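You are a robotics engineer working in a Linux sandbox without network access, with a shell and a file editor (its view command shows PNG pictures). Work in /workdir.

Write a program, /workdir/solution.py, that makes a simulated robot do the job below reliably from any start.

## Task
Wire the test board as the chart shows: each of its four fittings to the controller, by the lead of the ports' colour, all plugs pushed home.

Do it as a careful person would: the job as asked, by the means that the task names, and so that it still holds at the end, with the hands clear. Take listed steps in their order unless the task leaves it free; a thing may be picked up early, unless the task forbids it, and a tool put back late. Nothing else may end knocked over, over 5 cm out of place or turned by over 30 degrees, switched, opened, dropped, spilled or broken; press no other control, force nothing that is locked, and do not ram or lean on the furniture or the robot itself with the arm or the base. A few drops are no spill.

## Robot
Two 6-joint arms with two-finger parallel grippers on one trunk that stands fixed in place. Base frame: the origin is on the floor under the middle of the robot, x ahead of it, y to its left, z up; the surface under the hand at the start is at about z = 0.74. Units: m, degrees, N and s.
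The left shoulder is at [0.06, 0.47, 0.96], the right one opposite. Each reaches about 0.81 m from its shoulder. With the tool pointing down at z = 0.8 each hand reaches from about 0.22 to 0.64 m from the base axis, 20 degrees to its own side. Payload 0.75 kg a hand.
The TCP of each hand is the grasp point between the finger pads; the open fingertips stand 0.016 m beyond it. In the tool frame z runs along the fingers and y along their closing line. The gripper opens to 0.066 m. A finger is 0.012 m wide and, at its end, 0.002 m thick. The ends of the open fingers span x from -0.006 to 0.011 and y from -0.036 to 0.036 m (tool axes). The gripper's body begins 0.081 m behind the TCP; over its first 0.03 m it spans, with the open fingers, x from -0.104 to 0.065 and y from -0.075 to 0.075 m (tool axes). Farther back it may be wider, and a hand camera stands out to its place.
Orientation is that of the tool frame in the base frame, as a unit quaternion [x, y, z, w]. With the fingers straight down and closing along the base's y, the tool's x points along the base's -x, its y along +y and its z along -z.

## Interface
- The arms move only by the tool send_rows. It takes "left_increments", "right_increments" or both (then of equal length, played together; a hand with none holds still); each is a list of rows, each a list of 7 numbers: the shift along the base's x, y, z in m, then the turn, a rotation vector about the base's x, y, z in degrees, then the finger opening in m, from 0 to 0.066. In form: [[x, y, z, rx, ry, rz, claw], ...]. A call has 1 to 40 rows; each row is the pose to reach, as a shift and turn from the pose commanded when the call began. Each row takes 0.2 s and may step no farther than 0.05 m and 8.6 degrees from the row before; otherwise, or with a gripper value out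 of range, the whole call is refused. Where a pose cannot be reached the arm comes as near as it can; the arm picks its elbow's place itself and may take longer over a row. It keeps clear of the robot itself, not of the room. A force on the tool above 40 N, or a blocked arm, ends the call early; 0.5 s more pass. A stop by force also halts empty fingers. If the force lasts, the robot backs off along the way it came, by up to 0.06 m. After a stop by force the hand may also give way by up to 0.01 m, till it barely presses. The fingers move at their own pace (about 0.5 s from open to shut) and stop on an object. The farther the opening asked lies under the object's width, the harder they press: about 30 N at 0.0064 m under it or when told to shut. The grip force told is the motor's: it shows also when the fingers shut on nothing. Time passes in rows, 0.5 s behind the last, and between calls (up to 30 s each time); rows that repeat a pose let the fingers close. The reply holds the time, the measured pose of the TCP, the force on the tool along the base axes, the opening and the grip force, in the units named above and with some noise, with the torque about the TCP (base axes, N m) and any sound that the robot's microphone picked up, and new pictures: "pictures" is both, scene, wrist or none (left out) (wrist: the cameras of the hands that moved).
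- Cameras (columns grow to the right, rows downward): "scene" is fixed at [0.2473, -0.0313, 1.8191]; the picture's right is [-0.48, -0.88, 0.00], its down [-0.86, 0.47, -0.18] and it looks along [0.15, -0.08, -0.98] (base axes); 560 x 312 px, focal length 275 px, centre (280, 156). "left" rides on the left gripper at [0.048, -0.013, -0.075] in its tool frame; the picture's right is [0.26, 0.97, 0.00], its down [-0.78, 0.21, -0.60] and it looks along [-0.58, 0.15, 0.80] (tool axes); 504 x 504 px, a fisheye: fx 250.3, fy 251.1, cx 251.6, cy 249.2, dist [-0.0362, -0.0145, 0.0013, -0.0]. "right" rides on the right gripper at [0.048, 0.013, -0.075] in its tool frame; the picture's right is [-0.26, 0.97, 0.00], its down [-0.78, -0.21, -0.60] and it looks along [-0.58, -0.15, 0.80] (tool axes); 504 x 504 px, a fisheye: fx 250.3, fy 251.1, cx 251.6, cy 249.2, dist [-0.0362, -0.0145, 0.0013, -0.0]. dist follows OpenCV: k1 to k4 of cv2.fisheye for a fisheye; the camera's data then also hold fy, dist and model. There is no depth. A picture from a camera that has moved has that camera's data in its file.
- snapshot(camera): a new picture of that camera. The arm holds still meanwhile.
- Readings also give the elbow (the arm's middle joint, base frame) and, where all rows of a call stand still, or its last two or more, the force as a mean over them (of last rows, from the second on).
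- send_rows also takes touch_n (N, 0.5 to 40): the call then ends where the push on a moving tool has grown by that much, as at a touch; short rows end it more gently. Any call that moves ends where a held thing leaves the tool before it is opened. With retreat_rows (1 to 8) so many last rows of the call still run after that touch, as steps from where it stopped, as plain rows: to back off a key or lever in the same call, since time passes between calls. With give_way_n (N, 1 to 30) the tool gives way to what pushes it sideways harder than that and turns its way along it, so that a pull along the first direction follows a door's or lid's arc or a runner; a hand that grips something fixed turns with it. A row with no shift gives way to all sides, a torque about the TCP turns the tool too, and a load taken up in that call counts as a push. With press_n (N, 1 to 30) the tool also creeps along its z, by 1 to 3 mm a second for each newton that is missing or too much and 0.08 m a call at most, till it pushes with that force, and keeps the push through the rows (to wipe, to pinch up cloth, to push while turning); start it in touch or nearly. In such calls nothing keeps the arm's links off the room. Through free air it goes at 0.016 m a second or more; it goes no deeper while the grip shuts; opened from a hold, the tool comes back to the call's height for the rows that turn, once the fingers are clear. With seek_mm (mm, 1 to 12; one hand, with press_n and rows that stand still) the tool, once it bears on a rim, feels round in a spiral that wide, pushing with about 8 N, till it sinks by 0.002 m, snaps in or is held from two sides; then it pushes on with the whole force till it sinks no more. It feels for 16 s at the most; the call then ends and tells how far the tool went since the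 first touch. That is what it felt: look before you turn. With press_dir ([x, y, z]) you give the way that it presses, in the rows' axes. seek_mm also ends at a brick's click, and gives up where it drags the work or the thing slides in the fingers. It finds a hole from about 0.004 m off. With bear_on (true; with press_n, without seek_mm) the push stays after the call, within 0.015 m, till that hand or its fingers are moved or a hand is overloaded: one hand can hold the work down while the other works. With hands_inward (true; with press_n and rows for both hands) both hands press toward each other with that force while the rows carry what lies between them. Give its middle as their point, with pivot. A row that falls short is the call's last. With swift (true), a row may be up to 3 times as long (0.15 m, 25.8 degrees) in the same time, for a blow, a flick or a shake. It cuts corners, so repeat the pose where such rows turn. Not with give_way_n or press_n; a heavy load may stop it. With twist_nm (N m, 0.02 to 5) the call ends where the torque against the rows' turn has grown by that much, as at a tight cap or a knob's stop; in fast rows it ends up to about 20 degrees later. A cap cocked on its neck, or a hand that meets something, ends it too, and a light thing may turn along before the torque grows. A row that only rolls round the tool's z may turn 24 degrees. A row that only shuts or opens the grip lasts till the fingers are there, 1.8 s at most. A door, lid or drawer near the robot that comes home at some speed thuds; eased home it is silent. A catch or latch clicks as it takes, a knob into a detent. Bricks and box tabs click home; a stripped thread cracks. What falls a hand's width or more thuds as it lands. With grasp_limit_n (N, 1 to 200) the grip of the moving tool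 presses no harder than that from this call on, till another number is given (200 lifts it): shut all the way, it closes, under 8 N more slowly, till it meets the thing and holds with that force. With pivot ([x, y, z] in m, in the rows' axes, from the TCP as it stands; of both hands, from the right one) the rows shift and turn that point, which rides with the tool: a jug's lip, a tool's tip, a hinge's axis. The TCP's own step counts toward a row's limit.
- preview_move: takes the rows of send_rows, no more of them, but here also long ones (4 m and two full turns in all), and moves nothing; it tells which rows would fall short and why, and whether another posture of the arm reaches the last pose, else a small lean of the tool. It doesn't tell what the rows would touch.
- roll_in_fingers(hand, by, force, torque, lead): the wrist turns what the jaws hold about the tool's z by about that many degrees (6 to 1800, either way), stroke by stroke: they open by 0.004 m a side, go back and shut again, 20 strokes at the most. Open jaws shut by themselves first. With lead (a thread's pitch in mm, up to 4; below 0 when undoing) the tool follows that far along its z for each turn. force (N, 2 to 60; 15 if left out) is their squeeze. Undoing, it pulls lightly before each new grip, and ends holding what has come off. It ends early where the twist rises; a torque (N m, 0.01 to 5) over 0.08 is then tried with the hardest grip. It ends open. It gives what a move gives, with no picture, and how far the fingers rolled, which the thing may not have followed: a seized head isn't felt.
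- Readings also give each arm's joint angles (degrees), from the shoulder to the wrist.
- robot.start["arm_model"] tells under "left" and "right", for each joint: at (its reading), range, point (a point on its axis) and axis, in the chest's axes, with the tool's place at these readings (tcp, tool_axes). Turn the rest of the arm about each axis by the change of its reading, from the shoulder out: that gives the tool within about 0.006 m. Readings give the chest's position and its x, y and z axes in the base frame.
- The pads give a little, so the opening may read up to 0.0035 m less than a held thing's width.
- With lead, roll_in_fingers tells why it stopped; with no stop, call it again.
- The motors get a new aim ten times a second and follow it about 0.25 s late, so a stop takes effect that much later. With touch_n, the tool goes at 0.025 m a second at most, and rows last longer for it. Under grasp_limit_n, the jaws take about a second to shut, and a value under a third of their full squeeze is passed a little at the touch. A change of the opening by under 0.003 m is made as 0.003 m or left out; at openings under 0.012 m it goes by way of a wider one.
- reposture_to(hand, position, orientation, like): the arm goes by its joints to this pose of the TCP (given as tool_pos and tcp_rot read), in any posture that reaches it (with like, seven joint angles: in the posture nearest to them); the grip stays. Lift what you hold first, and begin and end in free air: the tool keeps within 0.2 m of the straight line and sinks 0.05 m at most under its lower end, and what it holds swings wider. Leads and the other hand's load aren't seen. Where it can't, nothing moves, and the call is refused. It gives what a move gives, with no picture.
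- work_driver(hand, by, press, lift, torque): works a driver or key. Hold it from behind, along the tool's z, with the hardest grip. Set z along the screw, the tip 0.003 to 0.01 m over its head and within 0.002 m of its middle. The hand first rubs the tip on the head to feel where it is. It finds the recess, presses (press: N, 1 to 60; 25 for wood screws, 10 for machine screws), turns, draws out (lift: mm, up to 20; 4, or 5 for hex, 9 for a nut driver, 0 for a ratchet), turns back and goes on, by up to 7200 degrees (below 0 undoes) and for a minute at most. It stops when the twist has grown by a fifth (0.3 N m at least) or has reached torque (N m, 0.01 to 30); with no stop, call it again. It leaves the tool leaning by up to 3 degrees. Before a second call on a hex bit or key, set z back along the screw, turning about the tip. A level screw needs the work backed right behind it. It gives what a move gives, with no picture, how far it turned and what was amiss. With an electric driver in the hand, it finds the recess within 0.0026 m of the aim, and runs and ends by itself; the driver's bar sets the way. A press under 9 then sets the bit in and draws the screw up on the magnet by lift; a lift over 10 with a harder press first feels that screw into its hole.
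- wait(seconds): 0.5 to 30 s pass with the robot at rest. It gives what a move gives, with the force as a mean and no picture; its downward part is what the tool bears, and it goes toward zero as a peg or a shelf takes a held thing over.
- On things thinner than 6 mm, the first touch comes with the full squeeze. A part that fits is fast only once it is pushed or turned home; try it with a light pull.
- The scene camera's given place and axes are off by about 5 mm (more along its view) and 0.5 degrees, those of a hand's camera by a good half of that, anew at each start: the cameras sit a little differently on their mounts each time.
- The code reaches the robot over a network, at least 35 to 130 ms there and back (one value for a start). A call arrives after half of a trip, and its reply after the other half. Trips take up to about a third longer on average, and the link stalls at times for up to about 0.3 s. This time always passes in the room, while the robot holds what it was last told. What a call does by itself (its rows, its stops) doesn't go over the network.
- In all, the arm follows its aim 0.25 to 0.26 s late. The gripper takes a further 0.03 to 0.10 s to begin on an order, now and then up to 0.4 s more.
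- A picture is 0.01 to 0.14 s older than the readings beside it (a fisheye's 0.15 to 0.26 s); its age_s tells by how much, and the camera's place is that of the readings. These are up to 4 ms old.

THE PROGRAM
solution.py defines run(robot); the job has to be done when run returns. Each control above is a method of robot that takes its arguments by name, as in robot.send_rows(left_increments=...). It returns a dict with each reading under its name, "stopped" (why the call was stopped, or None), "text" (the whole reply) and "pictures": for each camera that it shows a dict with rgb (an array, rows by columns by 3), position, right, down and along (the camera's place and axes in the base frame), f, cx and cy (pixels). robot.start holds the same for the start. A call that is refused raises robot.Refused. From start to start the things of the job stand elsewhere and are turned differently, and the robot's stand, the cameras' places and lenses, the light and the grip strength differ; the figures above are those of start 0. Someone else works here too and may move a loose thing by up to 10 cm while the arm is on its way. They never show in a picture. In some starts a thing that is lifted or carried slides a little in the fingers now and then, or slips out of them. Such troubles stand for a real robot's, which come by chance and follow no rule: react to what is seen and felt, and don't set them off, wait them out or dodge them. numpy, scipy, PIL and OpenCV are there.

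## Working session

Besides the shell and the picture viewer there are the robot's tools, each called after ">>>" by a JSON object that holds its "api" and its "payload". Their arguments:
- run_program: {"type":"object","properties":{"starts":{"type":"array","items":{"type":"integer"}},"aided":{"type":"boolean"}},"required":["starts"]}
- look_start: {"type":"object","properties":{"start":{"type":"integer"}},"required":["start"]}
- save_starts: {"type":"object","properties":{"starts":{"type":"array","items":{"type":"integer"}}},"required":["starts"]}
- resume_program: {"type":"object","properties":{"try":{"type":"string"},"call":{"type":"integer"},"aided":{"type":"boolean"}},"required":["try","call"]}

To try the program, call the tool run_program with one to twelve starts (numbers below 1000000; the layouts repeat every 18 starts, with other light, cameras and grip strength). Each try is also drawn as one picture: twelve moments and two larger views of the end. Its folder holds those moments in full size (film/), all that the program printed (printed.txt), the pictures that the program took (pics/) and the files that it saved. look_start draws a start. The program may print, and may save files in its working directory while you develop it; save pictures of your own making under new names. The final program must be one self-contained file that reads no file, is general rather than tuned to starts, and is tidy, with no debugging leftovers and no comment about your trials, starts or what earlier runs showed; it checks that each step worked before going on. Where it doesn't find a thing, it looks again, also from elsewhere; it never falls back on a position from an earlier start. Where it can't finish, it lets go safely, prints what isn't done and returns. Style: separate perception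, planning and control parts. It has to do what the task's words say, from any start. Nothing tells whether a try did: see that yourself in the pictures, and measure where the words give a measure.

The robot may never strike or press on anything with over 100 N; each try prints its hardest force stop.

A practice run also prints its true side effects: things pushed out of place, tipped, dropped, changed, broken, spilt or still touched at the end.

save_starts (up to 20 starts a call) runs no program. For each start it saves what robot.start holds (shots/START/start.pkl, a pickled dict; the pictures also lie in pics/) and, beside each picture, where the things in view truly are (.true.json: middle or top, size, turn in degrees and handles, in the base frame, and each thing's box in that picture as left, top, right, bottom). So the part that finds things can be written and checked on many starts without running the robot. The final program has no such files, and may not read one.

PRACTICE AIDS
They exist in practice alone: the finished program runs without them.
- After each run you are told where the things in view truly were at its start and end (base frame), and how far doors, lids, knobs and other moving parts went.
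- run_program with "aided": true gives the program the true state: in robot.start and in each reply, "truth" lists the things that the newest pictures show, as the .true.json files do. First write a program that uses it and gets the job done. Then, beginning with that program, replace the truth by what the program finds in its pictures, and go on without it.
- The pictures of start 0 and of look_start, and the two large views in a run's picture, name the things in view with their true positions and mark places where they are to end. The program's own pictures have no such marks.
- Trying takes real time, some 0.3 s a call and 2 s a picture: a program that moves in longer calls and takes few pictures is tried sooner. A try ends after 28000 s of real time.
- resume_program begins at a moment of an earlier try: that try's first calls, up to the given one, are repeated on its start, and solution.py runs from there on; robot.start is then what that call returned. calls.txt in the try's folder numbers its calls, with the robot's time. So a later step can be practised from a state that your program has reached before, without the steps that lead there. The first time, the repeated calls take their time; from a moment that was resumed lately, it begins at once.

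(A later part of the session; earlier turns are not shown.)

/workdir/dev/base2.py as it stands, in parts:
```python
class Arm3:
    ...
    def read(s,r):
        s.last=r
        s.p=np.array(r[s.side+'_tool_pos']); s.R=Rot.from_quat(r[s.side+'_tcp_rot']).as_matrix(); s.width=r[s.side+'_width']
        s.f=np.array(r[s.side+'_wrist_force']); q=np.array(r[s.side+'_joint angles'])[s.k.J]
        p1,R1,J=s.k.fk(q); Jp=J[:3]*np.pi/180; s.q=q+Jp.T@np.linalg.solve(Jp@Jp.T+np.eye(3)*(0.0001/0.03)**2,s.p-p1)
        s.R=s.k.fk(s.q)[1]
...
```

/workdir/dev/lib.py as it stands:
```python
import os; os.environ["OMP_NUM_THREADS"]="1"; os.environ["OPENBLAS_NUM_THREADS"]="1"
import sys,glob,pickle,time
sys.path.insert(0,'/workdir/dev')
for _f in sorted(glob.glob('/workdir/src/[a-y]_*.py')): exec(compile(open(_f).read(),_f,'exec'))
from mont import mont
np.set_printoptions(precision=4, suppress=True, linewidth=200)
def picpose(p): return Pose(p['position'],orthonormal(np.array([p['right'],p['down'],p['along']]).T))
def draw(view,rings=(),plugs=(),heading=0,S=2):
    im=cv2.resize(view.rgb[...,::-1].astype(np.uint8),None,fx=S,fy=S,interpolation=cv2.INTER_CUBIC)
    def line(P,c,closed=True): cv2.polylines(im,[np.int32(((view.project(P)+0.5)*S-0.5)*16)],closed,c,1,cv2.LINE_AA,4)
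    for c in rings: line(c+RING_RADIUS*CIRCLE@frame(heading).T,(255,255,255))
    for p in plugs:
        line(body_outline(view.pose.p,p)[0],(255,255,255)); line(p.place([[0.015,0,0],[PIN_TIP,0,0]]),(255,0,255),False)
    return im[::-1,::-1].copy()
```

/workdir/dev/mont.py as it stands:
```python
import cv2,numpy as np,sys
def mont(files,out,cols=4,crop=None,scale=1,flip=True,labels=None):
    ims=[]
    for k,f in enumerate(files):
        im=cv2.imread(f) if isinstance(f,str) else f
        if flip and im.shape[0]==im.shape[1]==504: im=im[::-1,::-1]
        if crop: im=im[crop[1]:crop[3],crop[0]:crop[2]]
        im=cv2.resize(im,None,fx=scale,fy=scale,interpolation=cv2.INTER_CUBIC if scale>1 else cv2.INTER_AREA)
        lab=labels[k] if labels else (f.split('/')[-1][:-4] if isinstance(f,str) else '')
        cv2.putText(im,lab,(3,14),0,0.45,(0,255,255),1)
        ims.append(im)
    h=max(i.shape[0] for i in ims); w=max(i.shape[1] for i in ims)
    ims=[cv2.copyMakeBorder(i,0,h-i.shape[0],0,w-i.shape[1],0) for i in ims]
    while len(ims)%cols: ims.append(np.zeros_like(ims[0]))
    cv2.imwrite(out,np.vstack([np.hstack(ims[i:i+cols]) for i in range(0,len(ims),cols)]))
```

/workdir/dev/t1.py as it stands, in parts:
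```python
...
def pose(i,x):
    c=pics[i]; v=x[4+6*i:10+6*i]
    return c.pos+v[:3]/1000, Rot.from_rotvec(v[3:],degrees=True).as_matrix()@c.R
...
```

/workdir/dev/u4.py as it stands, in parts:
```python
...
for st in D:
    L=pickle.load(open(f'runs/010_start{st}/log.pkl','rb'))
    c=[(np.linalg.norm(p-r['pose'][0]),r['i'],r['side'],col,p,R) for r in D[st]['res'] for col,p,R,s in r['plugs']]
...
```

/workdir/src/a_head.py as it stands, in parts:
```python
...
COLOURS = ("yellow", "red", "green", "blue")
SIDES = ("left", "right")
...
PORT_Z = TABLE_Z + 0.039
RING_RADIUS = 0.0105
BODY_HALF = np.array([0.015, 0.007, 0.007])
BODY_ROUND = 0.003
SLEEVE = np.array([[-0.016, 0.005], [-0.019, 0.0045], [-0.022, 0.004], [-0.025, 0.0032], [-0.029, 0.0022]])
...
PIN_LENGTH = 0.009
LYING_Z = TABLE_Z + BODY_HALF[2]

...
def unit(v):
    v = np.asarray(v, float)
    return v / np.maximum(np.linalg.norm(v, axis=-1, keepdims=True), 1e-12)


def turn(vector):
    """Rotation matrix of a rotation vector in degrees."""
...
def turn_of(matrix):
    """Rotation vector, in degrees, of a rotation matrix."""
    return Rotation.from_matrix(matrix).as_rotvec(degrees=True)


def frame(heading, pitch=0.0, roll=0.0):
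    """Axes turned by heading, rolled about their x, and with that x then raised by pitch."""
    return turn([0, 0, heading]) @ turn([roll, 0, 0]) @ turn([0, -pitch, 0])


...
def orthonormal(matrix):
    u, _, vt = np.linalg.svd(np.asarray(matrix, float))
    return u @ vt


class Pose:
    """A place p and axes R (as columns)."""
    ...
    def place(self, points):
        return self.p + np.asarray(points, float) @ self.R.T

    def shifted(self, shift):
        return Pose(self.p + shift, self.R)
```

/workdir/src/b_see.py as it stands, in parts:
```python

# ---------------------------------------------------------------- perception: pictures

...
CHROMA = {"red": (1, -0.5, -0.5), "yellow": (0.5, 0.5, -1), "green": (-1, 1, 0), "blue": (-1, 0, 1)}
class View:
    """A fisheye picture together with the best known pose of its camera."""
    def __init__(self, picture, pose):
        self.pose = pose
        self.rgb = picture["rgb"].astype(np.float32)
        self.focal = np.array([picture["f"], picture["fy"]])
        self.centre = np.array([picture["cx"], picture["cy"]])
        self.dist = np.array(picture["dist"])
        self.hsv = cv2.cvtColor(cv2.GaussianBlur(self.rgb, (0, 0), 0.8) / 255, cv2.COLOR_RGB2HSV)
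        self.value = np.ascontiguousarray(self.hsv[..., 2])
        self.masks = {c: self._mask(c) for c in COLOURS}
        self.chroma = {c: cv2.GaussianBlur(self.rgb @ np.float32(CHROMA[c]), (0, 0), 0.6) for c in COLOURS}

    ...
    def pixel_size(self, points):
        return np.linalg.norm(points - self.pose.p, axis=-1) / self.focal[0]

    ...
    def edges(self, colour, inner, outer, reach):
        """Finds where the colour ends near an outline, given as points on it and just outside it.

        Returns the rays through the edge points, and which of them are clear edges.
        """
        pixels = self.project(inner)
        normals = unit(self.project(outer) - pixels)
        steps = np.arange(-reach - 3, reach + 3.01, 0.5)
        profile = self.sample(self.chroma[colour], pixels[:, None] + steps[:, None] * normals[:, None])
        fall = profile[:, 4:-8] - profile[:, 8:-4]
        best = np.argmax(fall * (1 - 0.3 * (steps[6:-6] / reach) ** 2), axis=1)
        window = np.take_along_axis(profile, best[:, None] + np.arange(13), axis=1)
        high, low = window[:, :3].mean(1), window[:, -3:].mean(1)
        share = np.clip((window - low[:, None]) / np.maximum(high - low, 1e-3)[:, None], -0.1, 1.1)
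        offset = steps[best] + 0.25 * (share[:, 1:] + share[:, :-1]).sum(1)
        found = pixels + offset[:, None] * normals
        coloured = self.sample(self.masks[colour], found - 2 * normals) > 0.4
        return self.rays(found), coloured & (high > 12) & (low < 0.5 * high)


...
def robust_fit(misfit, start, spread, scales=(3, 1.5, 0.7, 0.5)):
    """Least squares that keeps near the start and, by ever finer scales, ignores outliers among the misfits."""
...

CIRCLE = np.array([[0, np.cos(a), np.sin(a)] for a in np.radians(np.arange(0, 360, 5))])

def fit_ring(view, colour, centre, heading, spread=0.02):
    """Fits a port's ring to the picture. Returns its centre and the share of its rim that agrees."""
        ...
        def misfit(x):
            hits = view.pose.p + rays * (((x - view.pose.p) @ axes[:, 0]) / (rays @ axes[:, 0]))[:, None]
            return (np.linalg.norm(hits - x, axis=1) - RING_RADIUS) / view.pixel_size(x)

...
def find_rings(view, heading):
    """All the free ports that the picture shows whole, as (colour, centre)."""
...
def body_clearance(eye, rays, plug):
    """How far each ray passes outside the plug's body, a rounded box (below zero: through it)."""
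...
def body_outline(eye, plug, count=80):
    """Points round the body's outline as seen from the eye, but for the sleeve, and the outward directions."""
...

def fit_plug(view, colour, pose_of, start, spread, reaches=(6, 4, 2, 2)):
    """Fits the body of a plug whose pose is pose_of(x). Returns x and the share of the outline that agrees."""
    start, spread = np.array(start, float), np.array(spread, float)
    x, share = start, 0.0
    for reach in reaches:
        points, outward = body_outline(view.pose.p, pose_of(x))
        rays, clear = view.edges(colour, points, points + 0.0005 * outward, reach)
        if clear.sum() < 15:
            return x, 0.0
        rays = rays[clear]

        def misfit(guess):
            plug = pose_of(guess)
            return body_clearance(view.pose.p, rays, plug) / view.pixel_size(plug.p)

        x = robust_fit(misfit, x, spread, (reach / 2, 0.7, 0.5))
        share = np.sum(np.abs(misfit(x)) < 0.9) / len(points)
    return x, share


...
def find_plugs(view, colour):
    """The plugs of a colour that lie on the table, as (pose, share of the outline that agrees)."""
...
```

```bash
cd /workdir; cat > src/a_kin.py <<'E'

class Kinematics:
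    """One arm's chain of six joints; angles in degrees."""

    def __init__(self, start, side):
        model = start["arm_model"][side]
        chest = Pose(start["chest position"], np.array(start["chest axes"]).T)
        self.used = [i for i, axis in enumerate(model["axis"]) if any(axis)]
        self.zero = np.array(model["at"])[self.used]
        self.low, self.high = np.array(model["range"])[self.used].T
        self.points = chest.place(np.array(model["point"])[self.used])
        self.axes = unit(np.array(model["axis"])[self.used] @ chest.R.T)
        self.tool = chest @ Pose(model["tcp"], orthonormal(np.array(model["tool_axes"]).T))

    def forward(self, joints):
        """The tool's pose, and how it shifts (m) and turns (rad) per radian of each joint."""
        p, R = np.zeros(3), np.eye(3)
        axes, points = np.empty((6, 3)), np.empty((6, 3))
        for i, angle in enumerate(joints - self.zero):
            axes[i], points[i] = R @ self.axes[i], p + R @ self.points[i]
            R = R @ turn(self.axes[i] * angle)
            p = points[i] - R @ self.points[i]
        tool = Pose(p, R) @ self.tool
        return tool, np.vstack([np.cross(axes, tool.p - points).T, axes.T])

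    def inverse(self, goal, joints):
        """The angles for the goal, searched from the given ones, and whether they reach it."""
        for _ in range(25):
            tool, slope = self.forward(joints)
            error = np.r_[goal.p - tool.p, np.radians(turn_of(goal.R @ tool.R.T))]
            if np.abs(error).max() < 1e-5:
                return joints, True
            step = np.linalg.solve(slope.T @ slope + 1e-6 * np.eye(6), slope.T @ error)
            joints = np.clip(joints + np.degrees(step) * min(1, 0.4 / np.abs(step).max()), self.low, self.high)
        return joints, False

E
cat > dev/u5.py <<'E'
from lib import *
D=pickle.load(open('tmp/det.pkl','rb')); B=pickle.load(open('tmp/ba.pkl','rb'))
J=[0,1,3,4,5,6]; OUT={}
for st in D:
    b=B[st]; d=D[st]; K={s:Kinematics(d['start'],s) for s in SIDES}; O=b['obs']; n=len(d['res'])
    S=[r['side'] for r in d['res']]; Q=[np.array(r['r'][r['side']+'_joint angles'])[J] for r in d['res']]
    F=[K[S[v]].forward(Q[v]) for v in range(n)]; M=[F[v][0].inverse()@Pose(*d['res'][v]['pose']) for v in range(n)]
    vi=np.array([o[0] for o in O]); li=np.array([o[1] for o in O]); X=np.array([o[2] for o in O]); qm=np.mean(Q,0)
    G=[(f[1][:3].T+np.cross(f[1][3:].T,-0.13*f[0].R[:,2]))@[0,0,-1.] for f in F]
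    SG=[np.sign(Q[v]-Q[v-1]) for v in range(n)]
    print(st)
    for mode in ('off','grav','scale','dir','gravsign'):
        from functools import lru_cache
        @lru_cache(8)
        def cams(xb,side):
            x=np.frombuffer(xb);P=[];R=[]
            for v in range(n):
                if S[v]!=side: continue
                q=Q[v]+x[:6]+x[12:18]*{'off':0,'grav':G[v]/0.3,'scale':(Q[v]-qm)/50,'dir':SG[v],'gravsign':np.tanh(G[v]/0.003)}[mode]
                C=K[side].forward(q)[0]@M[v]@Pose(x[6:9]*.001,turn(x[9:12])); P.append(C.p);R.append(C.R)
            return np.array(P),np.array(R)
        def res(x,full=False):
            L=np.vstack([b['L'][:8],b['PL']])+x[36:].reshape(-1,3)*.001
            P,R=[np.concatenate(a) for a in zip(cams(x[:18].tobytes(),'left'),cams(x[18:36].tobytes(),'right'))]
            Y=np.einsum('ni,nij->nj',L[li]-P[vi],R[vi]); e=(unit(Y)-unit(X))*250
            if full: return np.linalg.norm(e,axis=1),P,R,L
            return e.ravel()
        sp=np.r_[np.tile(np.r_[[3]*6,[3]*3,[.4]*3,[3]*6],2),[5]*24,np.tile([.4,.4,.1],len(b['PL']))]
        x=robust_fit(res,np.zeros(len(sp)),sp,(30,8,3,1,.5,.4)); e,P,R,L=res(x,True); OUT[st,mode]=(P,R,L)
        for k,side in enumerate(SIDES):
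            m=np.array(S)[vi]==side; xx=x[18*k:18*k+18]
            print(' ',mode,side,np.median(e[m]).round(2),np.percentile(e[m],90).round(2),*([xx[:6].round(1),xx[6:12].round(1),xx[12:].round(1)] if mode in('off','grav') else []))
    print((OUT[st,'off'][2][:8]*1000).T.round(1))
pickle.dump(OUT,open('tmp/ba2.pkl','wb'))
E
python3 dev/u5.py
```

```text
1
  off left 0.46 1.01 [ 0.2 -0.2  0.3  0.7 -1.9 -5.1] [ 8.7 -0.7 -5.2 -0.2 -0.  -0. ] [0. 0. 0. 0. 0. 0.]
  off right 0.38 0.75 [ 0.3 -0.5  0.5  0.2 -1.4  1.3] [-3.8 -1.8  2.9 -0.2 -0.1  0. ] [0. 0. 0. 0. 0. 0.]
  grav left 0.45 0.9 [ 0.2 -1.1  0.8  0.6 -2.  -5.1] [ 7.8 -2.  -3.9 -0.2  0.1  0. ] [ 0.   0.3 -0.1  1.4  0.4  0. ]
  grav right 0.34 0.71 [ 0.3 -0.7  0.7  0.2 -1.3  1.3] [-3.8 -2.2  3.3 -0.2 -0.1  0. ] [ 0.   0.  -0.2  1.2  0.8  0. ]
  scale left 0.35 0.83
  scale right 0.36 0.72
  dir left 0.45 0.98
  dir right 0.34 0.71
  gravsign left 0.44 1.01
  gravsign right 0.34 0.68
[[ 543.2  545.   545.2  545.6  545.5  545.4  545.7  545.8]
 [ 358.7  249.8  135.    85.1   35.2  -14.8 -129.7 -239.5]
 [ 779.1  778.8  778.5  778.3  778.3  778.6  778.8  779.2]]
4
  off left 0.46 1.32 [ 0.5 -0.2  0.1  0.5 -2.  -0.9] [ 2.8 -2.5 -6.6 -0.4  0.   0.1] [0. 0. 0. 0. 0. 0.]
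  off right 0.8 1.54 [ 1.2 -0.7  1.  -0.6 -3.5  2.4] [-1.2 -2.  -2.4 -0.6  0.2  0.2] [0. 0. 0. 0. 0. 0.]
  grav left 0.47 1.05 [ 0.6 -0.6  0.2  0.4 -2.  -0.9] [ 2.9 -3.4 -5.2 -0.5  0.1  0.1] [0.  0.1 0.  2.2 0.6 0. ]
  grav right 0.58 1.48 [ 1.2 -1.9  2.3 -0.8 -3.5  2.4] [ 0.4 -3.1 -2.1 -0.4 -0.1 -0. ] [ 0.   0.5 -1.1  1.6 -0.   0. ]
  scale left 0.45 1.11
  scale right 0.55 1.25
  dir left 0.42 1.24
  dir right 0.73 1.68
  gravsign left 0.44 1.33
  gravsign right 0.7 1.67
[[ 494.8  495.5  495.3  495.2  495.   495.5  496.   495.7]
 [ 308.8  199.7   85.    34.7  -15.3  -65.6 -180.6 -290.3]
 [ 779.6  779.   778.7  778.5  778.4  777.7  778.2  778.6]]
7
  off left 0.25 0.66 [-0.1  0.1  0.  -0.  -0.2 -0.7] [ 0.9  3.7  4.9 -0.  -0.1 -0.1] [0. 0. 0. 0. 0. 0.]
  off right 0.63 1.62 [ 1.5 -0.4  0.6 -2.2 -2.5  5.4] [-1.2 -4.6  1.8 -0.4 -0.3 -0.1] [0. 0. 0. 0. 0. 0.]
  grav left 0.22 0.6 [-0.1  0.3 -0.  -0.1 -0.2 -0.7] [ 1.1  3.6  4.8 -0.1 -0.1 -0.1] [ 0.  -0.1  0.   0.7 -0.2 -0. ]
  grav right 0.57 1.88 [ 1.5 -0.9  1.1 -2.3 -2.4  5.4] [-0.4 -5.3  1.7 -0.3 -0.4 -0.1] [ 0.   0.2 -0.5  1.4  0.   0. ]
  scale left 0.22 0.64
  scale right 0.45 1.75
  dir left 0.24 0.5
  dir right 0.7 1.33
  gravsign left 0.24 0.66
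  gravsign right 0.54 1.96
[[ 494.7  494.5  494.7  494.8  494.9  495.1  495.2  495.7]
 [ 410.5  300.1  185.   135.    84.9   35.   -79.9 -190. ]
 [ 778.5  778.7  778.9  778.8  778.7  778.6  778.9  779.2]]
12
  off left 0.28 1.34 [-0.4 -0.   0.1  0.9  0.6  1.8] [ 0.1 -0.5  1.4  0.3 -0.  -0. ] [0. 0. 0. 0. 0. 0.]
  off right 0.6 1.42 [ 2.1 -0.1  0.6 -3.5 -2.9  0.7] [ 1.  -2.3  0.3 -0.4 -0.1 -0. ] [0. 0. 0. 0. 0. 0.]
  grav left 0.29 1.29 [-0.4 -0.1 -0.   1.   0.5  1.8] [ 0.3 -0.8  2.   0.1 -0.  -0. ] [ 0.  -0.   0.2  0.3  0.7  0. ]
  grav right 0.37 0.89 [ 2.1 -1.2  1.5 -3.8 -2.9  0.8] [ 2.3 -3.6  0.8 -0.3 -0.3 -0.1] [ 0.   0.5 -0.7  1.2 -0.4  0. ]
  scale left 0.27 1.37
  scale right 0.38 0.95
  dir left 0.31 1.03
  dir right 0.58 1.28
  gravsign left 0.29 1.34
  gravsign right 0.58 1.37
[[ 494.6  494.8  494.7  494.7  495.8  496.2  496.7  494.5]
 [ 259.6  149.6   34.5  -15.4  -65.7 -115.8 -230.7 -339.7]
 [ 779.3  779.   779.   778.7  777.8  777.6  777.8  777.9]]
```

```bash
cd /workdir; cat > dev/u6.py <<'E'
from lib import *
import lib
D=pickle.load(open('tmp/det.pkl','rb')); B=pickle.load(open('tmp/ba.pkl','rb')); O=pickle.load(open('tmp/ba2.pkl','rb'))
CO=['red','yellow','yellow','red','green','blue','blue','green']; RG=[];PL=[]
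for st in D:
    L=pickle.load(open(f'runs/010_start{st}/log.pkl','rb')); P,R,LM=O[st,'grav']; T=B[st]['T']
    for vi,r in enumerate(D[st]['res']):
        v=View(L[r['i']]['r']['pictures'][r['side']],Pose(P[vi],R[vi]))
        for o in B[st]['obs']:
            if o[0]!=vi: continue
            rng=np.linalg.norm(LM[o[1]]-P[vi]); c=v.pose.place(unit(o[2])*rng)
            if o[1]<8:
                c2,sh=fit_ring(v,CO[o[1]],c,0); RG.append((st,SIDES.index(r['side']),COLOURS.index(CO[o[1]]),rng,np.linalg.norm(c2-P[vi]),unit(c-P[vi])[0]))
            elif rng<0.25:
                t=T[o[1]-8]; col=t['name'].split()[0]; pl=Pose(c,frame(t['yaw']+90)); pts,out=body_outline(v.pose.p,pl); rays,ok=v.edges(col,pts,pts+.0005*out,2)
                PL.append((st,r['side'],col,v.pose.p,rays[ok],pl,rng))
RG=np.array(RG); print('ring: apparent radius = r + b px')
def rf(m,nm):
    g=RG[m]; app=RING_RADIUS*g[:,3]/g[:,4]*1000; A=np.c_[np.ones(len(g)),g[:,3]*4/g[:,5]**.5]; b=np.median((app-10.5)/A[:,1]); x=np.linalg.lstsq(A,app,rcond=None)[0]; print(nm,len(g),x.round(2),'sd',(app-A@x).std().round(3),'b@10.5',b.round(2))
rf(RG[:,3]<.35,'all')
for k,c in enumerate(COLOURS): rf((RG[:,3]<.35)&(RG[:,2]==k),c)
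for st in D:
    for s in(0,1): rf((RG[:,3]<.35)&(RG[:,0]==st)&(RG[:,1]==s),(st,s))
def pf(sel,nm,free=(1,1,1,1,1),x0=(15,7,7,3,0)):
    def res(x):
        lib.BODY_HALF=x[:3]/1000; lib.BODY_ROUND=x[3]/1000; out=[]
        for st,side,col,eye,rays,pl,rng in sel:
            e=body_clearance(eye,rays,pl)*250/rng-x[4]; s=unit(pl.p-eye); a=unit(np.cross(s,UP)); b=np.cross(s,a)
            Jm=np.array([(body_clearance(eye,rays,pl.shifted(1e-5*d))*250/rng-x[4]-e) for d in(a,b)]).T
            out.append(e-Jm@np.linalg.lstsq(Jm,np.clip(e,-1.5,1.5),rcond=None)[0])
        return np.concatenate(out)
    x=robust_fit(res,np.array(x0,float),np.array(free)+1e-4,(1,.5,.5)); print(nm,len(sel),x.round(2),np.median(np.abs(res(x))).round(3)); return x
x=pf([p for p in PL if p[-1]<.2],'near'); x=pf(PL,'all')
for c in COLOURS: pf([p for p in PL if p[2]==c],c,(0,0,0,0,1),x)
for st in D:
    for s in SIDES: pf([p for p in PL if p[:2]==(st,s)],(st,s),(0,0,0,0,1),x)
E
python3 dev/u6.py
```

```text
ring: apparent radius = r + b px
all 416 [10.03  0.53] sd 0.087 b@10.5 0.14
yellow 106 [10.02  0.53] sd 0.071 b@10.5 0.14
red 89 [10.01  0.56] sd 0.083 b@10.5 0.17
green 104 [9.99 0.54] sd 0.086 b@10.5 0.1
blue 117 [10.11  0.47] sd 0.097 b@10.5 0.14
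(1, 0) 59 [9.98 0.54] sd 0.091 b@10.5 0.1
(1, 1) 42 [9.92 0.6 ] sd 0.047 b@10.5 0.15
(4, 0) 56 [10.11  0.44] sd 0.075 b@10.5 0.12
(4, 1) 55 [10.07  0.53] sd 0.099 b@10.5 0.18
(7, 0) 67 [10.04  0.56] sd 0.065 b@10.5 0.16
(7, 1) 35 [10.19  0.34] sd 0.06 b@10.5 0.06
(12, 0) 49 [9.95 0.64] sd 0.057 b@10.5 0.18
(12, 1) 53 [9.99 0.54] sd 0.067 b@10.5 0.1
near 106 [15.06  7.05  7.29  3.52 -0.23] 0.153
all 253 [15.08  7.11  7.38  3.61 -0.31] 0.148
yellow 54 [15.08  7.11  7.38  3.61 -0.38] 0.153
red 83 [15.08  7.11  7.38  3.61 -0.25] 0.127
green 70 [15.08  7.11  7.38  3.61 -0.35] 0.156
blue 46 [15.08  7.11  7.38  3.61 -0.25] 0.135
(1, 'left') 42 [15.08  7.11  7.38  3.61 -0.29] 0.162
(1, 'right') 26 [15.08  7.11  7.38  3.61 -0.31] 0.145
(4, 'left') 48 [15.08  7.11  7.38  3.61 -0.28] 0.148
(4, 'right') 12 [15.08  7.11  7.38  3.61 -0.34] 0.151
(7, 'left') 47 [15.08  7.11  7.38  3.61 -0.3 ] 0.13
(7, 'right') 23 [15.08  7.11  7.38  3.61 -0.22] 0.109
(12, 'left') 42 [15.08  7.11  7.38  3.61 -0.41] 0.155
(12, 'right') 13 [15.08  7.11  7.38  3.61 -0.29] 0.131
```

```bash
cd /workdir; python3 - <<'E'
s=open('src/b_see.py').read()
s=s.replace("        self.chroma = {c: cv2.GaussianBlur(self.rgb @ np.float32(CHROMA[c]), (0, 0), 0.6) for c in COLOURS}","        light = 255 * (self.rgb / 255) ** 2.2\n        self.chroma = {c: cv2.GaussianBlur(light @ np.float32(CHROMA[c]), (0, 0), 0.6) for c in COLOURS}")
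s=s.replace("(high > 12)","(high > 1.5)")
open('src/b_see.py','w').write(s)
E
python3 dev/u6.py
```

```text
ring: apparent radius = r + b px
all 416 [9.94 0.23] sd 0.095 b@10.5 -0.23
yellow 106 [10.    0.22] sd 0.08 b@10.5 -0.2
red 89 [9.78 0.31] sd 0.082 b@10.5 -0.27
green 104 [9.95 0.26] sd 0.082 b@10.5 -0.22
blue 117 [9.95 0.21] sd 0.089 b@10.5 -0.27
(1, 0) 59 [9.82 0.29] sd 0.09 b@10.5 -0.26
(1, 1) 42 [9.74 0.4 ] sd 0.07 b@10.5 -0.18
(4, 0) 56 [10.09  0.11] sd 0.103 b@10.5 -0.22
(4, 1) 55 [9.94 0.25] sd 0.095 b@10.5 -0.24
(7, 0) 67 [9.98 0.21] sd 0.087 b@10.5 -0.23
(7, 1) 35 [10.11  0.11] sd 0.072 b@10.5 -0.23
(12, 0) 49 [9.96 0.22] sd 0.085 b@10.5 -0.19
(12, 1) 53 [9.79 0.34] sd 0.098 b@10.5 -0.26
near 106 [15.03  7.    7.26  2.93 -0.45] 0.232
all 253 [15.02  6.99  7.45  2.89 -0.58] 0.256
yellow 54 [15.02  6.99  7.45  2.89 -0.58] 0.2
red 83 [15.02  6.99  7.45  2.89 -0.55] 0.248
green 70 [15.02  6.99  7.45  2.89 -0.59] 0.306
blue 46 [15.02  6.99  7.45  2.89 -0.65] 0.274
(1, 'left') 42 [15.02  6.99  7.45  2.89 -0.47] 0.223
(1, 'right') 26 [15.02  6.99  7.45  2.89 -0.62] 0.263
(4, 'left') 48 [15.02  6.99  7.45  2.89 -0.51] 0.226
(4, 'right') 12 [15.02  6.99  7.45  2.89 -0.9 ] 0.405
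(7, 'left') 47 [15.02  6.99  7.45  2.89 -0.6 ] 0.276
(7, 'right') 23 [15.02  6.99  7.45  2.89 -0.49] 0.256
(12, 'left') 42 [15.02  6.99  7.45  2.89 -0.72] 0.215
(12, 'right') 13 [15.02  6.99  7.45  2.89 -0.57] 0.289
```

```bash
cd /workdir; python3 - <<'E'
s=open('src/b_see.py').read()
s=s.replace("        light = 255 * (self.rgb / 255) ** 2.2\n","").replace("light @ np.float32","self.rgb @ np.float32").replace("(high > 1.5)","(high > 10)")
s=s.replace("return (np.linalg.norm(hits - x, axis=1) - RING_RADIUS) / view.pixel_size(x)","return (np.linalg.norm(hits - x, axis=1) - RING_RADIUS) / view.pixel_size(x) - BLOOM")
s=s.replace("CIRCLE = np.array","BLOOM = 0.6  # pixels by which a colour spreads onto black\nCIRCLE = np.array")
s=s.replace("def fit_plug(view, colour, pose_of, start, spread, reaches=(6, 4, 2, 2)):","def fit_plug(view, colour, pose_of, start, spread, reaches=(6, 4, 2, 2), bloom=-0.25):").replace("/ view.pixel_size(plug.p)\n","/ view.pixel_size(plug.p) - bloom\n")
open('src/b_see.py','w').write(s)
s=open('src/a_head.py').read()
s=s.replace("RING_RADIUS = 0.0105","RING_RADIUS = 0.010").replace("[0.015, 0.007, 0.007]","[0.015, 0.007, 0.0072]").replace("BODY_ROUND = 0.003","BODY_ROUND = 0.0034").replace("TABLE_Z + BODY_HALF[2]","TABLE_Z + 0.007")
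open('src/a_head.py','w').write(s)
E
cat > dev/u7.py <<'E'
from lib import *
import json
OFF=np.array([.30,.19,.075,.025,-.025,-.075,-.19,-.30]); CO=['red','yellow','yellow','red','green','blue','blue','green']
LAY={}
for st in range(18):
    S=pickle.load(open(f'shots/{st}/start.pkl','rb')); T={}
    for f in glob.glob(f'shots/{st}/pics/*.true.json'):
        j=json.load(open(f)); j=j if isinstance(j,list) else j.get('things',j)
        for t in j:
            if 'plug' in t['name']: T[tuple(t['centre'])]=t
    R=[x for s in SIDES for x in find_rings(View(S['pictures'][s],picpose(S['pictures'][s])),0)]
    ys=np.array([c[1]-OFF[k] for col,c in R for k in range(8) if CO[k]==col])
    yc=max(np.arange(-.2,.3,.005),key=lambda y:np.sum(np.exp(-((ys-y)/.02)**2))) if R else np.nan
    xc=np.median([c[0] for _,c in R]) if R else np.nan
    P=sorted(T.values(),key=lambda t:(COLOURS.index(t['name'].split()[0]),-t['centre'][1]))
    print(st,len(R),'%.3f %.3f |'%(xc,yc),' '.join('%s%d,%d,%d'%(t['name'][0],t['centre'][0]*1000,t['centre'][1]*1000,t['yaw']+90) for t in P))
    LAY[st]=(xc,yc,P)
pickle.dump(LAY,open('tmp/lay.pkl','wb'))
E
python3 dev/u7.py
```

```text
0 1 0.531 -0.050 | y497,188,-9 y488,128,-9 r473,90,8 r481,30,8 g441,-107,-24 g417,-161,-24 b468,-216,-16 b451,-273,-16
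1 3 0.540 0.060 | y442,279,26 y468,225,26 r472,132,4 r476,72,4 g402,39,14 g416,-19,14 b505,-101,-8 b496,-160,-8
2 2 0.551 -0.035 | y502,243,-33 y469,193,-33 r449,86,-29 r421,33,-29 g492,-27,7 g499,-86,7 b508,-248,3 b511,-307,3
3 1 0.482 -0.010 | y442,358,-11 y430,299,-11 r442,167,-15 r427,109,-15 g434,7,22 g457,-48,22 b421,-146,-10 b410,-205,-10
4 0 nan nan | y401,273,-6 y394,213,-6 r433,161,26 r460,107,26 g419,28,35 g454,-21,35 b397,-165,34 b431,-215,34
5 2 0.495 -0.085 | y452,111,-29 y423,59,-29 r433,-40,5 r438,-100,5 g429,-178,11 g440,-237,11 b450,-305,-11 b439,-364,-11
6 0 nan nan | y434,261,1 y436,201,1 r450,15,18 r469,-42,18 g390,-43,15 g406,-101,16 b385,-208,6 b391,-267,6
7 0 nan nan | y438,410,-21 y417,354,-21 r406,204,-5 r400,144,-5 g421,36,-11 g409,-23,-11 b421,-142,-21 b399,-198,-21
8 0 nan nan | y413,329,39 y450,282,39 r366,63,35 r402,14,36 g395,-49,-5 g381,-105,-8 b410,-148,2 b412,-208,2
9 1 0.479 0.050 | y466,236,-3 y462,176,-3 r420,65,9 r430,6,9 g455,-84,-8 g447,-143,-8 b445,-287,-19 b425,-344,-19
10 0 nan nan | y399,284,-3 y397,224,-3 r420,69,37 r449,16,38 g427,-28,-2 g424,-86,-6 b442,-164,-28 b414,-217,-28
11 0 nan nan | y383,246,-24 y359,191,-24 r425,148,-11 r414,89,-11 g422,-46,27 g450,-99,27 b463,-182,0 b464,-242,0
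12 0 nan nan | y393,218,-35 y359,169,-35 r352,51,31 r383,-1,31 g439,-89,-5 g435,-148,-5 b426,-223,27 b453,-277,27
13 0 nan nan | y371,242,-33 y338,192,-33 r384,83,-19 r364,26,-19 g425,-58,-17 b455,-266,7 b462,-325,7
14 0 nan nan | y446,189,0 y446,129,0 r436,54,-19 r417,-3,-19 g454,-94,7 g461,-154,7 b453,-190,9 b463,-249,9
15 2 0.565 0.050 | y356,256,22 y379,201,22 r456,138,25 r485,84,35 g404,60,-12 g409,-20,-9 b458,-98,-35 b424,-149,-33
16 0 nan nan | y400,423,32 y428,371,28 r451,228,-22 r430,172,-26 g436,90,12 g448,31,12 b442,-136,-33 b409,-186,-33
17 2 0.544 0.050 | y481,275,-17 y464,218,-17 r460,139,-3 r457,79,-3 g492,-1,-12 g479,-60,-12 b440,-168,-28 b412,-221,-28
```

```bash
cd /workdir; python3 - <<'E'
import sys; sys.path.insert(0,'dev')
from lib import *
ims=[];lab=[]
for run in ('007','009'):
    L=pickle.load(open(f'runs/{run}_start0/log.pkl','rb'))
    for e in L:
        p=e['r'].get('pictures',{}).get('left')
        if p is not None and e['tag'] in('low','lift','pre','seat'): ims.append(p['rgb'][...,::-1].copy()); lab.append(run+e['tag'])
print(lab)
mont(ims[:8],'tmp/m.png',cols=4,crop=(170,190,330,370),scale=3,labels=lab)
E
```

```text
['007low', '007lift', '007pre', '007pre', '007pre', '009low', '009lift', '009pre', '009pre', '009seat', '009seat', '009seat', '009seat', '009seat']
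```

View /workdir/tmp/m.png

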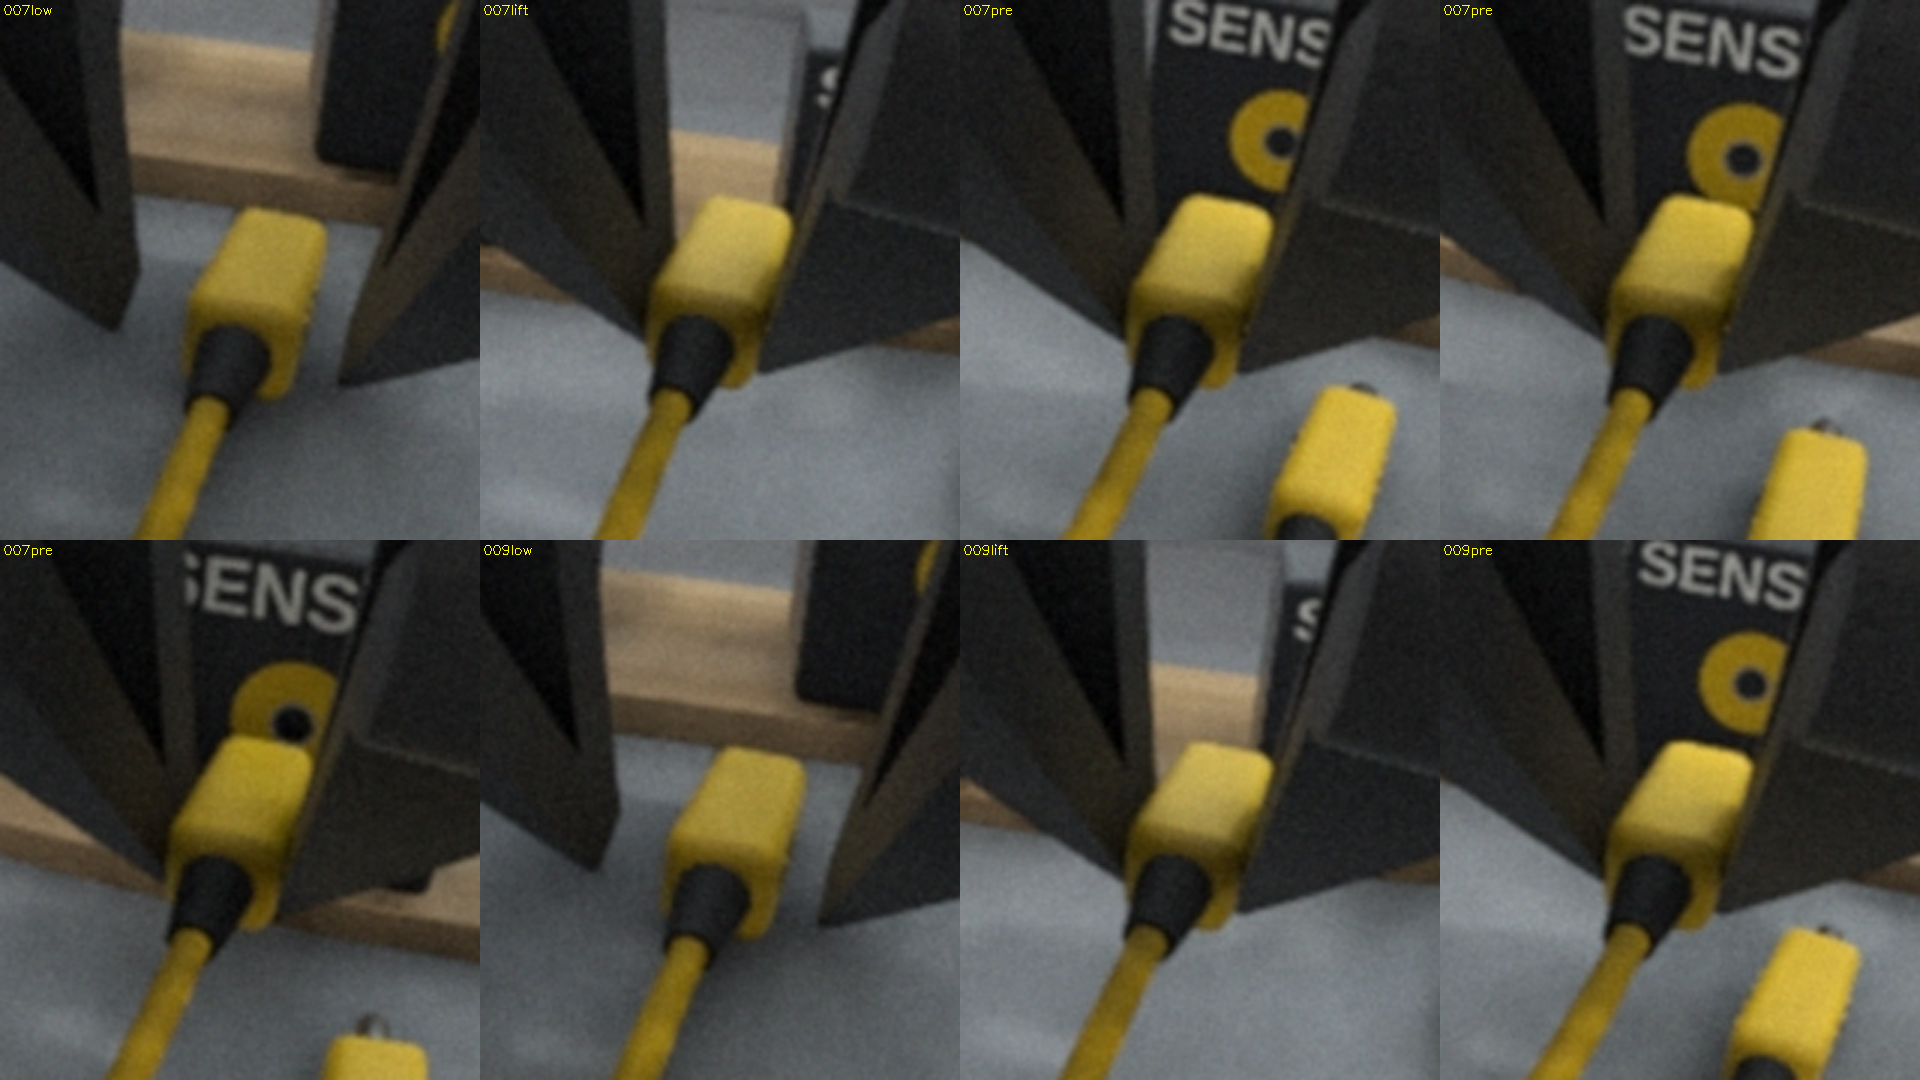

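```bash
cd /workdir; cat > src/c_cal.py <<'E'

# ---------------------------------------------------------------- perception: the board and the arms' errors

class ArmModel:
    """Where a hand and its camera truly are: the read joints have offsets, and the camera sits off its place."""

    SPREAD = np.array([1.5, 1, 1, 2.5, 2.5, 3.5] + [0.003] * 3 + [0.3] * 3)

    def __init__(self, start, side):
        self.chain = Kinematics(start, side)
        joints = np.array(start[f"{side}_joint angles"])[self.chain.used]
        self.mount = self.chain.forward(joints)[0].inverse() @ camera_reading(start["pictures"][side])
        self.error = np.zeros(12)

    def tool(self, joints):
        return self.chain.forward(joints + self.error[:6])[0]

    def camera(self, joints, error):
        return self.chain.forward(joints + error[:6])[0] @ self.mount @ Pose(error[6:9], turn(error[9:]))

    def joints_for(self, tool, near):
        """The joint readings that bring the tool truly to a pose, and whether they can be had."""
        joints, reached = self.chain.inverse(tool, near + self.error[:6])
        joints = joints - self.error[:6]
        return joints, reached and np.all((joints > self.chain.low + 1) & (joints < self.chain.high - 1))

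    def joints_of(self, picture, near):
        return self.chain.inverse(camera_reading(picture) @ self.mount.inverse(), near)[0]


def camera_reading(picture):
    return Pose(picture["position"], orthonormal(np.array([picture[k] for k in ("right", "down", "along")]).T))


class Port:
    def __init__(self, colour, centre):
        self.colour, self.centre = colour, np.array(centre)
        self.plugged = False
        self.failures = 0


class Board:
    """The row of ports. It is fitted to all the sightings so far, together with the errors of both arms."""

    def __init__(self, models):
        self.models = models
        self.heading = 0.0
        self.ports = []
        self.sightings = []

    @property
    def axis(self):
        """The way in which a plug goes in."""
        return frame(self.heading)[:, 0]

    def gap(self, points):
        """How far points lie in front of the ports' faces."""
        return (self.ports[0].centre - points) @ self.axis

    def record(self, side, joints, view, rings, plugs=()):
        """Keeps what a picture showed: the rings as (colour, centre), and the middles of plugs on the table."""
        local = view.pose.inverse()
        self.sightings.append((side, joints, [(colour, local.place(c)) for colour, c in rings],
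                               local.place(np.reshape(plugs, (-1, 3)))))

    def _cameras(self, errors):
        return [self.models[side].camera(joints, errors[side]) for side, joints, _, _ in self.sightings]

    def _seen_rings(self):
        cameras = self._cameras({side: model.error for side, model in self.models.items()})
        return [(index, colour, local, camera.place(local))
                for index, (camera, sighting) in enumerate(zip(cameras, self.sightings)) for colour, local in sighting[2]]

    def gather_ports(self):
        """Groups the rings seen into ports, at most two of a colour, from left to right."""
        self.ports = []
        seen = self._seen_rings()
        if not seen:
            return
        front = np.median([place[0] for *_, place in seen])
        for colour in COLOURS:
            places = np.array([p for _, c, _, p in seen if c == colour and abs(p[0] - front) < 0.07]).reshape(-1, 3)
            for _ in range(2):
                if len(places):
                    close = np.abs(places[:, None, 1] - places[:, 1]) < 0.045
                    group = close[np.argmax(close.sum(1))]
                    self.ports.append(Port(colour, np.median(places[group], axis=0)))
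                    places = places[np.abs(places[:, 1] - self.ports[-1].centre[1]) > 0.06]
        self.ports.sort(key=lambda port: -port.centre[1])

    def refine(self):
        matches = []
        for index, colour, local, place in self._seen_rings():
            gaps = [np.linalg.norm(port.centre - place) if port.colour == colour else 1 for port in self.ports]
            if min(gaps) < 0.055:
                matches.append((index, int(np.argmin(gaps)), local))
        views, ports, seen = (np.array(column) for column in zip(*matches))
        ranges = np.linalg.norm(seen, axis=1)

        def centres(x):
            along = x[27:]
            return np.c_[np.full(len(along), x[24]), along, np.full(len(along), x[26])] @ frame(x[25]).T

        def misfit(x):
            cameras = self._cameras({"left": x[:12], "right": x[12:24]})
            eyes, axes = np.array([c.p for c in cameras]), np.array([c.R for c in cameras])
            expected = np.einsum("ni,nij->nj", centres(x)[ports] - eyes[views], axes[views])
            heights = [(camera.place(plugs)[:, 2] - LYING_Z) / (0.04 * np.linalg.norm(plugs, axis=1))
                       for camera, (*_, plugs) in zip(cameras, self.sightings)]
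            return np.concatenate([250 * (unit(expected) - unit(seen)).ravel(),
                                   (np.linalg.norm(expected, axis=1) - ranges) / (0.15 * ranges ** 2), *heights])

        local = np.array([port.centre for port in self.ports]) @ frame(self.heading)
        prior = np.r_[np.zeros(24), np.median(local[:, 0]), 0, PORT_Z, local[:, 1]]
        spread = np.r_[ArmModel.SPREAD, ArmModel.SPREAD, 0.05, 5, 0.001, np.full(len(local), 0.05)]
        x = robust_fit(misfit, prior, spread, (20, 6, 2, 0.8, 0.6))
        self.models["left"].error, self.models["right"].error, self.heading = x[:12], x[12:24], x[25]
        for port, centre in zip(self.ports, centres(x)):
            port.centre = centre

E
cat > dev/u8.py <<'E'
from lib import *
J=[0,1,3,4,5,6]; O=pickle.load(open('tmp/ba2.pkl','rb')); D=pickle.load(open('tmp/det.pkl','rb'))
for st in D:
    L=pickle.load(open(f'runs/010_start{st}/log.pkl','rb')); S=L[0]['r']; P,R,LM=O[st,'grav']; res=D[st]['res']
    if st==1: print({k:v for k,v in S['pictures']['left'].items() if k!='rgb'})
    seen={}
    for useplugs,sel in((0,(0,2,4,5,6)),(1,(0,2,4,5,6)),(1,range(0,20,2))):
        M={s:ArmModel(S,s) for s in SIDES}; B=Board(M)
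        Q=[M[r['side']].joints_of(L[r['i']]['r']['pictures'][r['side']],np.array(r['r'][r['side']+'_joint angles'])[J]) for r in res]
        for vi,r in enumerate(res):
            if vi%20 not in sel: continue
            m=M[r['side']]
            if vi not in seen:
                v=View(L[r['i']]['r']['pictures'][r['side']],m.camera(Q[vi],m.error)); seen[vi]=v,find_rings(v,0),[p.p for c in COLOURS for p,s in find_plugs(v,c)]
            v,rg,pl=seen[vi]; B.record(r['side'],Q[vi],v,rg,pl if useplugs else ())
        t=time.time(); B.gather_ports(); B.refine(); t=time.time()-t; o=[]
        for s in SIDES:
            k=[vi for vi,r in enumerate(res) if r['side']==s and vi%20>=12]; C=[M[s].camera(Q[vi],M[s].error) for vi in k]
            o+=[s,(np.mean([c.p-P[vi] for c,vi in zip(C,k)],0)*1000).round(1),np.mean([turn_of(c.R@R[vi].T) for c,vi in zip(C,k)],0).round(1),(M[s].error[6:9]*1000).round(1)]
        print(st,useplugs,len(sel),len(B.ports),'%.1fs hd %.1f'%(t,B.heading),*o)
E
python3 dev/u8.py
```

```text
{'position': array([0.3171, 0.1892, 1.0944]), 'right': array([-0.2524,  0.9675,  0.0169]), 'down': array([0.7859, 0.1947, 0.5869]), 'along': array([ 0.5646,  0.1613, -0.8095]), 'f': 250.3, 'cx': 251.6, 'cy': 249.2, 'fy': 251.1, 'dist': array([-0.0362, -0.0145,  0.0013, -0.    ]), 'model': 'fisheye', 'age_s': 0.228}
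1 0 5 8 0.6s hd 0.5 left [ 6.1 -3.3  0.9] [-0.   0.3  0.4] [ 3.7  1.6 -2.1] right [ 5.3 -1.1  0.4] [-0.3  0.2 -0.1] [-2.6  0.1  2.7]
1 1 5 8 0.5s hd 0.5 left [ 5.7 -3.   0.6] [-0.1  0.3  0.4] [ 4.   1.5 -2. ] right [ 5.  -1.2  0.4] [-0.3  0.2 -0. ] [-2.6  0.1  2.7]
1 1 10 8 1.1s hd -0.0 left [ 6.3 -2.4 -0.2] [-0.  0. -0.] [ 5.6 -0.5 -3.1] right [ 5.8 -1.2 -0.5] [-0.1  0.  -0.3] [-3.  -1.5  3.1]
4 0 5 7 0.6s hd 0.1 left [10.3  1.6  0.2] [-0.3  0.4  0.3] [ 0.3  0.9 -2.1] right [12.2  1.6  0.5] [ 0.   0.1 -0. ] [ 2.4  0.5 -0.2]
4 1 5 7 0.5s hd 0.1 left [10.2  1.2  0.4] [-0.2  0.4  0.3] [ 0.2  0.9 -2.5] right [12.   1.3  1.1] [ 0.   0.1 -0.1] [ 2.7  0.7 -0.4]
4 1 10 8 1.2s hd 0.1 left [10.8 -0.3  0.3] [-0.1  0.3  0.3] [-0.9 -1.4 -3.8] right [11.  -0.2 -0. ] [0.2 0.  0.3] [0.5 0.7 0.1]
7 0 5 8 0.9s hd 1.0 left [ 0.  -2.6  0.5] [0.  0.  0.8] [-2.   3.4  2.2] right [ 5.1 -1.   1.4] [-0.1  0.5  0.3] [ 0.4 -1.2  2.3]
7 1 5 8 0.6s hd 1.0 left [-0.2 -2.7  0.6] [0.  0.  0.8] [-2.   3.5  1.9] right [ 5.  -1.2  0.9] [-0.2  0.5  0.3] [ 0.3 -1.3  2.5]
7 1 10 8 1.1s hd 0.7 left [ 2.5  1.4 -0.4] [ 0.  -0.1  0.6] [0.4 2.8 4.5] right [ 5.7  1.6 -0.5] [0.2 0.1 0.6] [-0.5 -3.4  3.6]
12 0 5 7 1.1s hd 0.2 left [ 1.3 -0.9 -0.9] [ 0.2 -0.2  0.3] [-0.6 -0.3  1.4] right [7.  0.8 1.5] [0.1 0.2 0. ] [ 3.1 -0.4  2.8]
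12 1 5 7 1.1s hd 0.1 left [ 0.9 -1.3 -0.2] [ 0.2 -0.3  0.2] [-0.5 -0.3  1.1] right [6.6 0.2 2.6] [ 0.2  0.3 -0.1] [ 3.1 -0.1  2.6]
12 1 10 8 1.2s hd 0.4 left [3.4 1.5 0. ] [ 0.1 -0.1  0.5] [-0.  -0.5  1.7] right [6.1 1.2 0.8] [0.2 0.1 0.6] [2.2 0.2 2.5]
```

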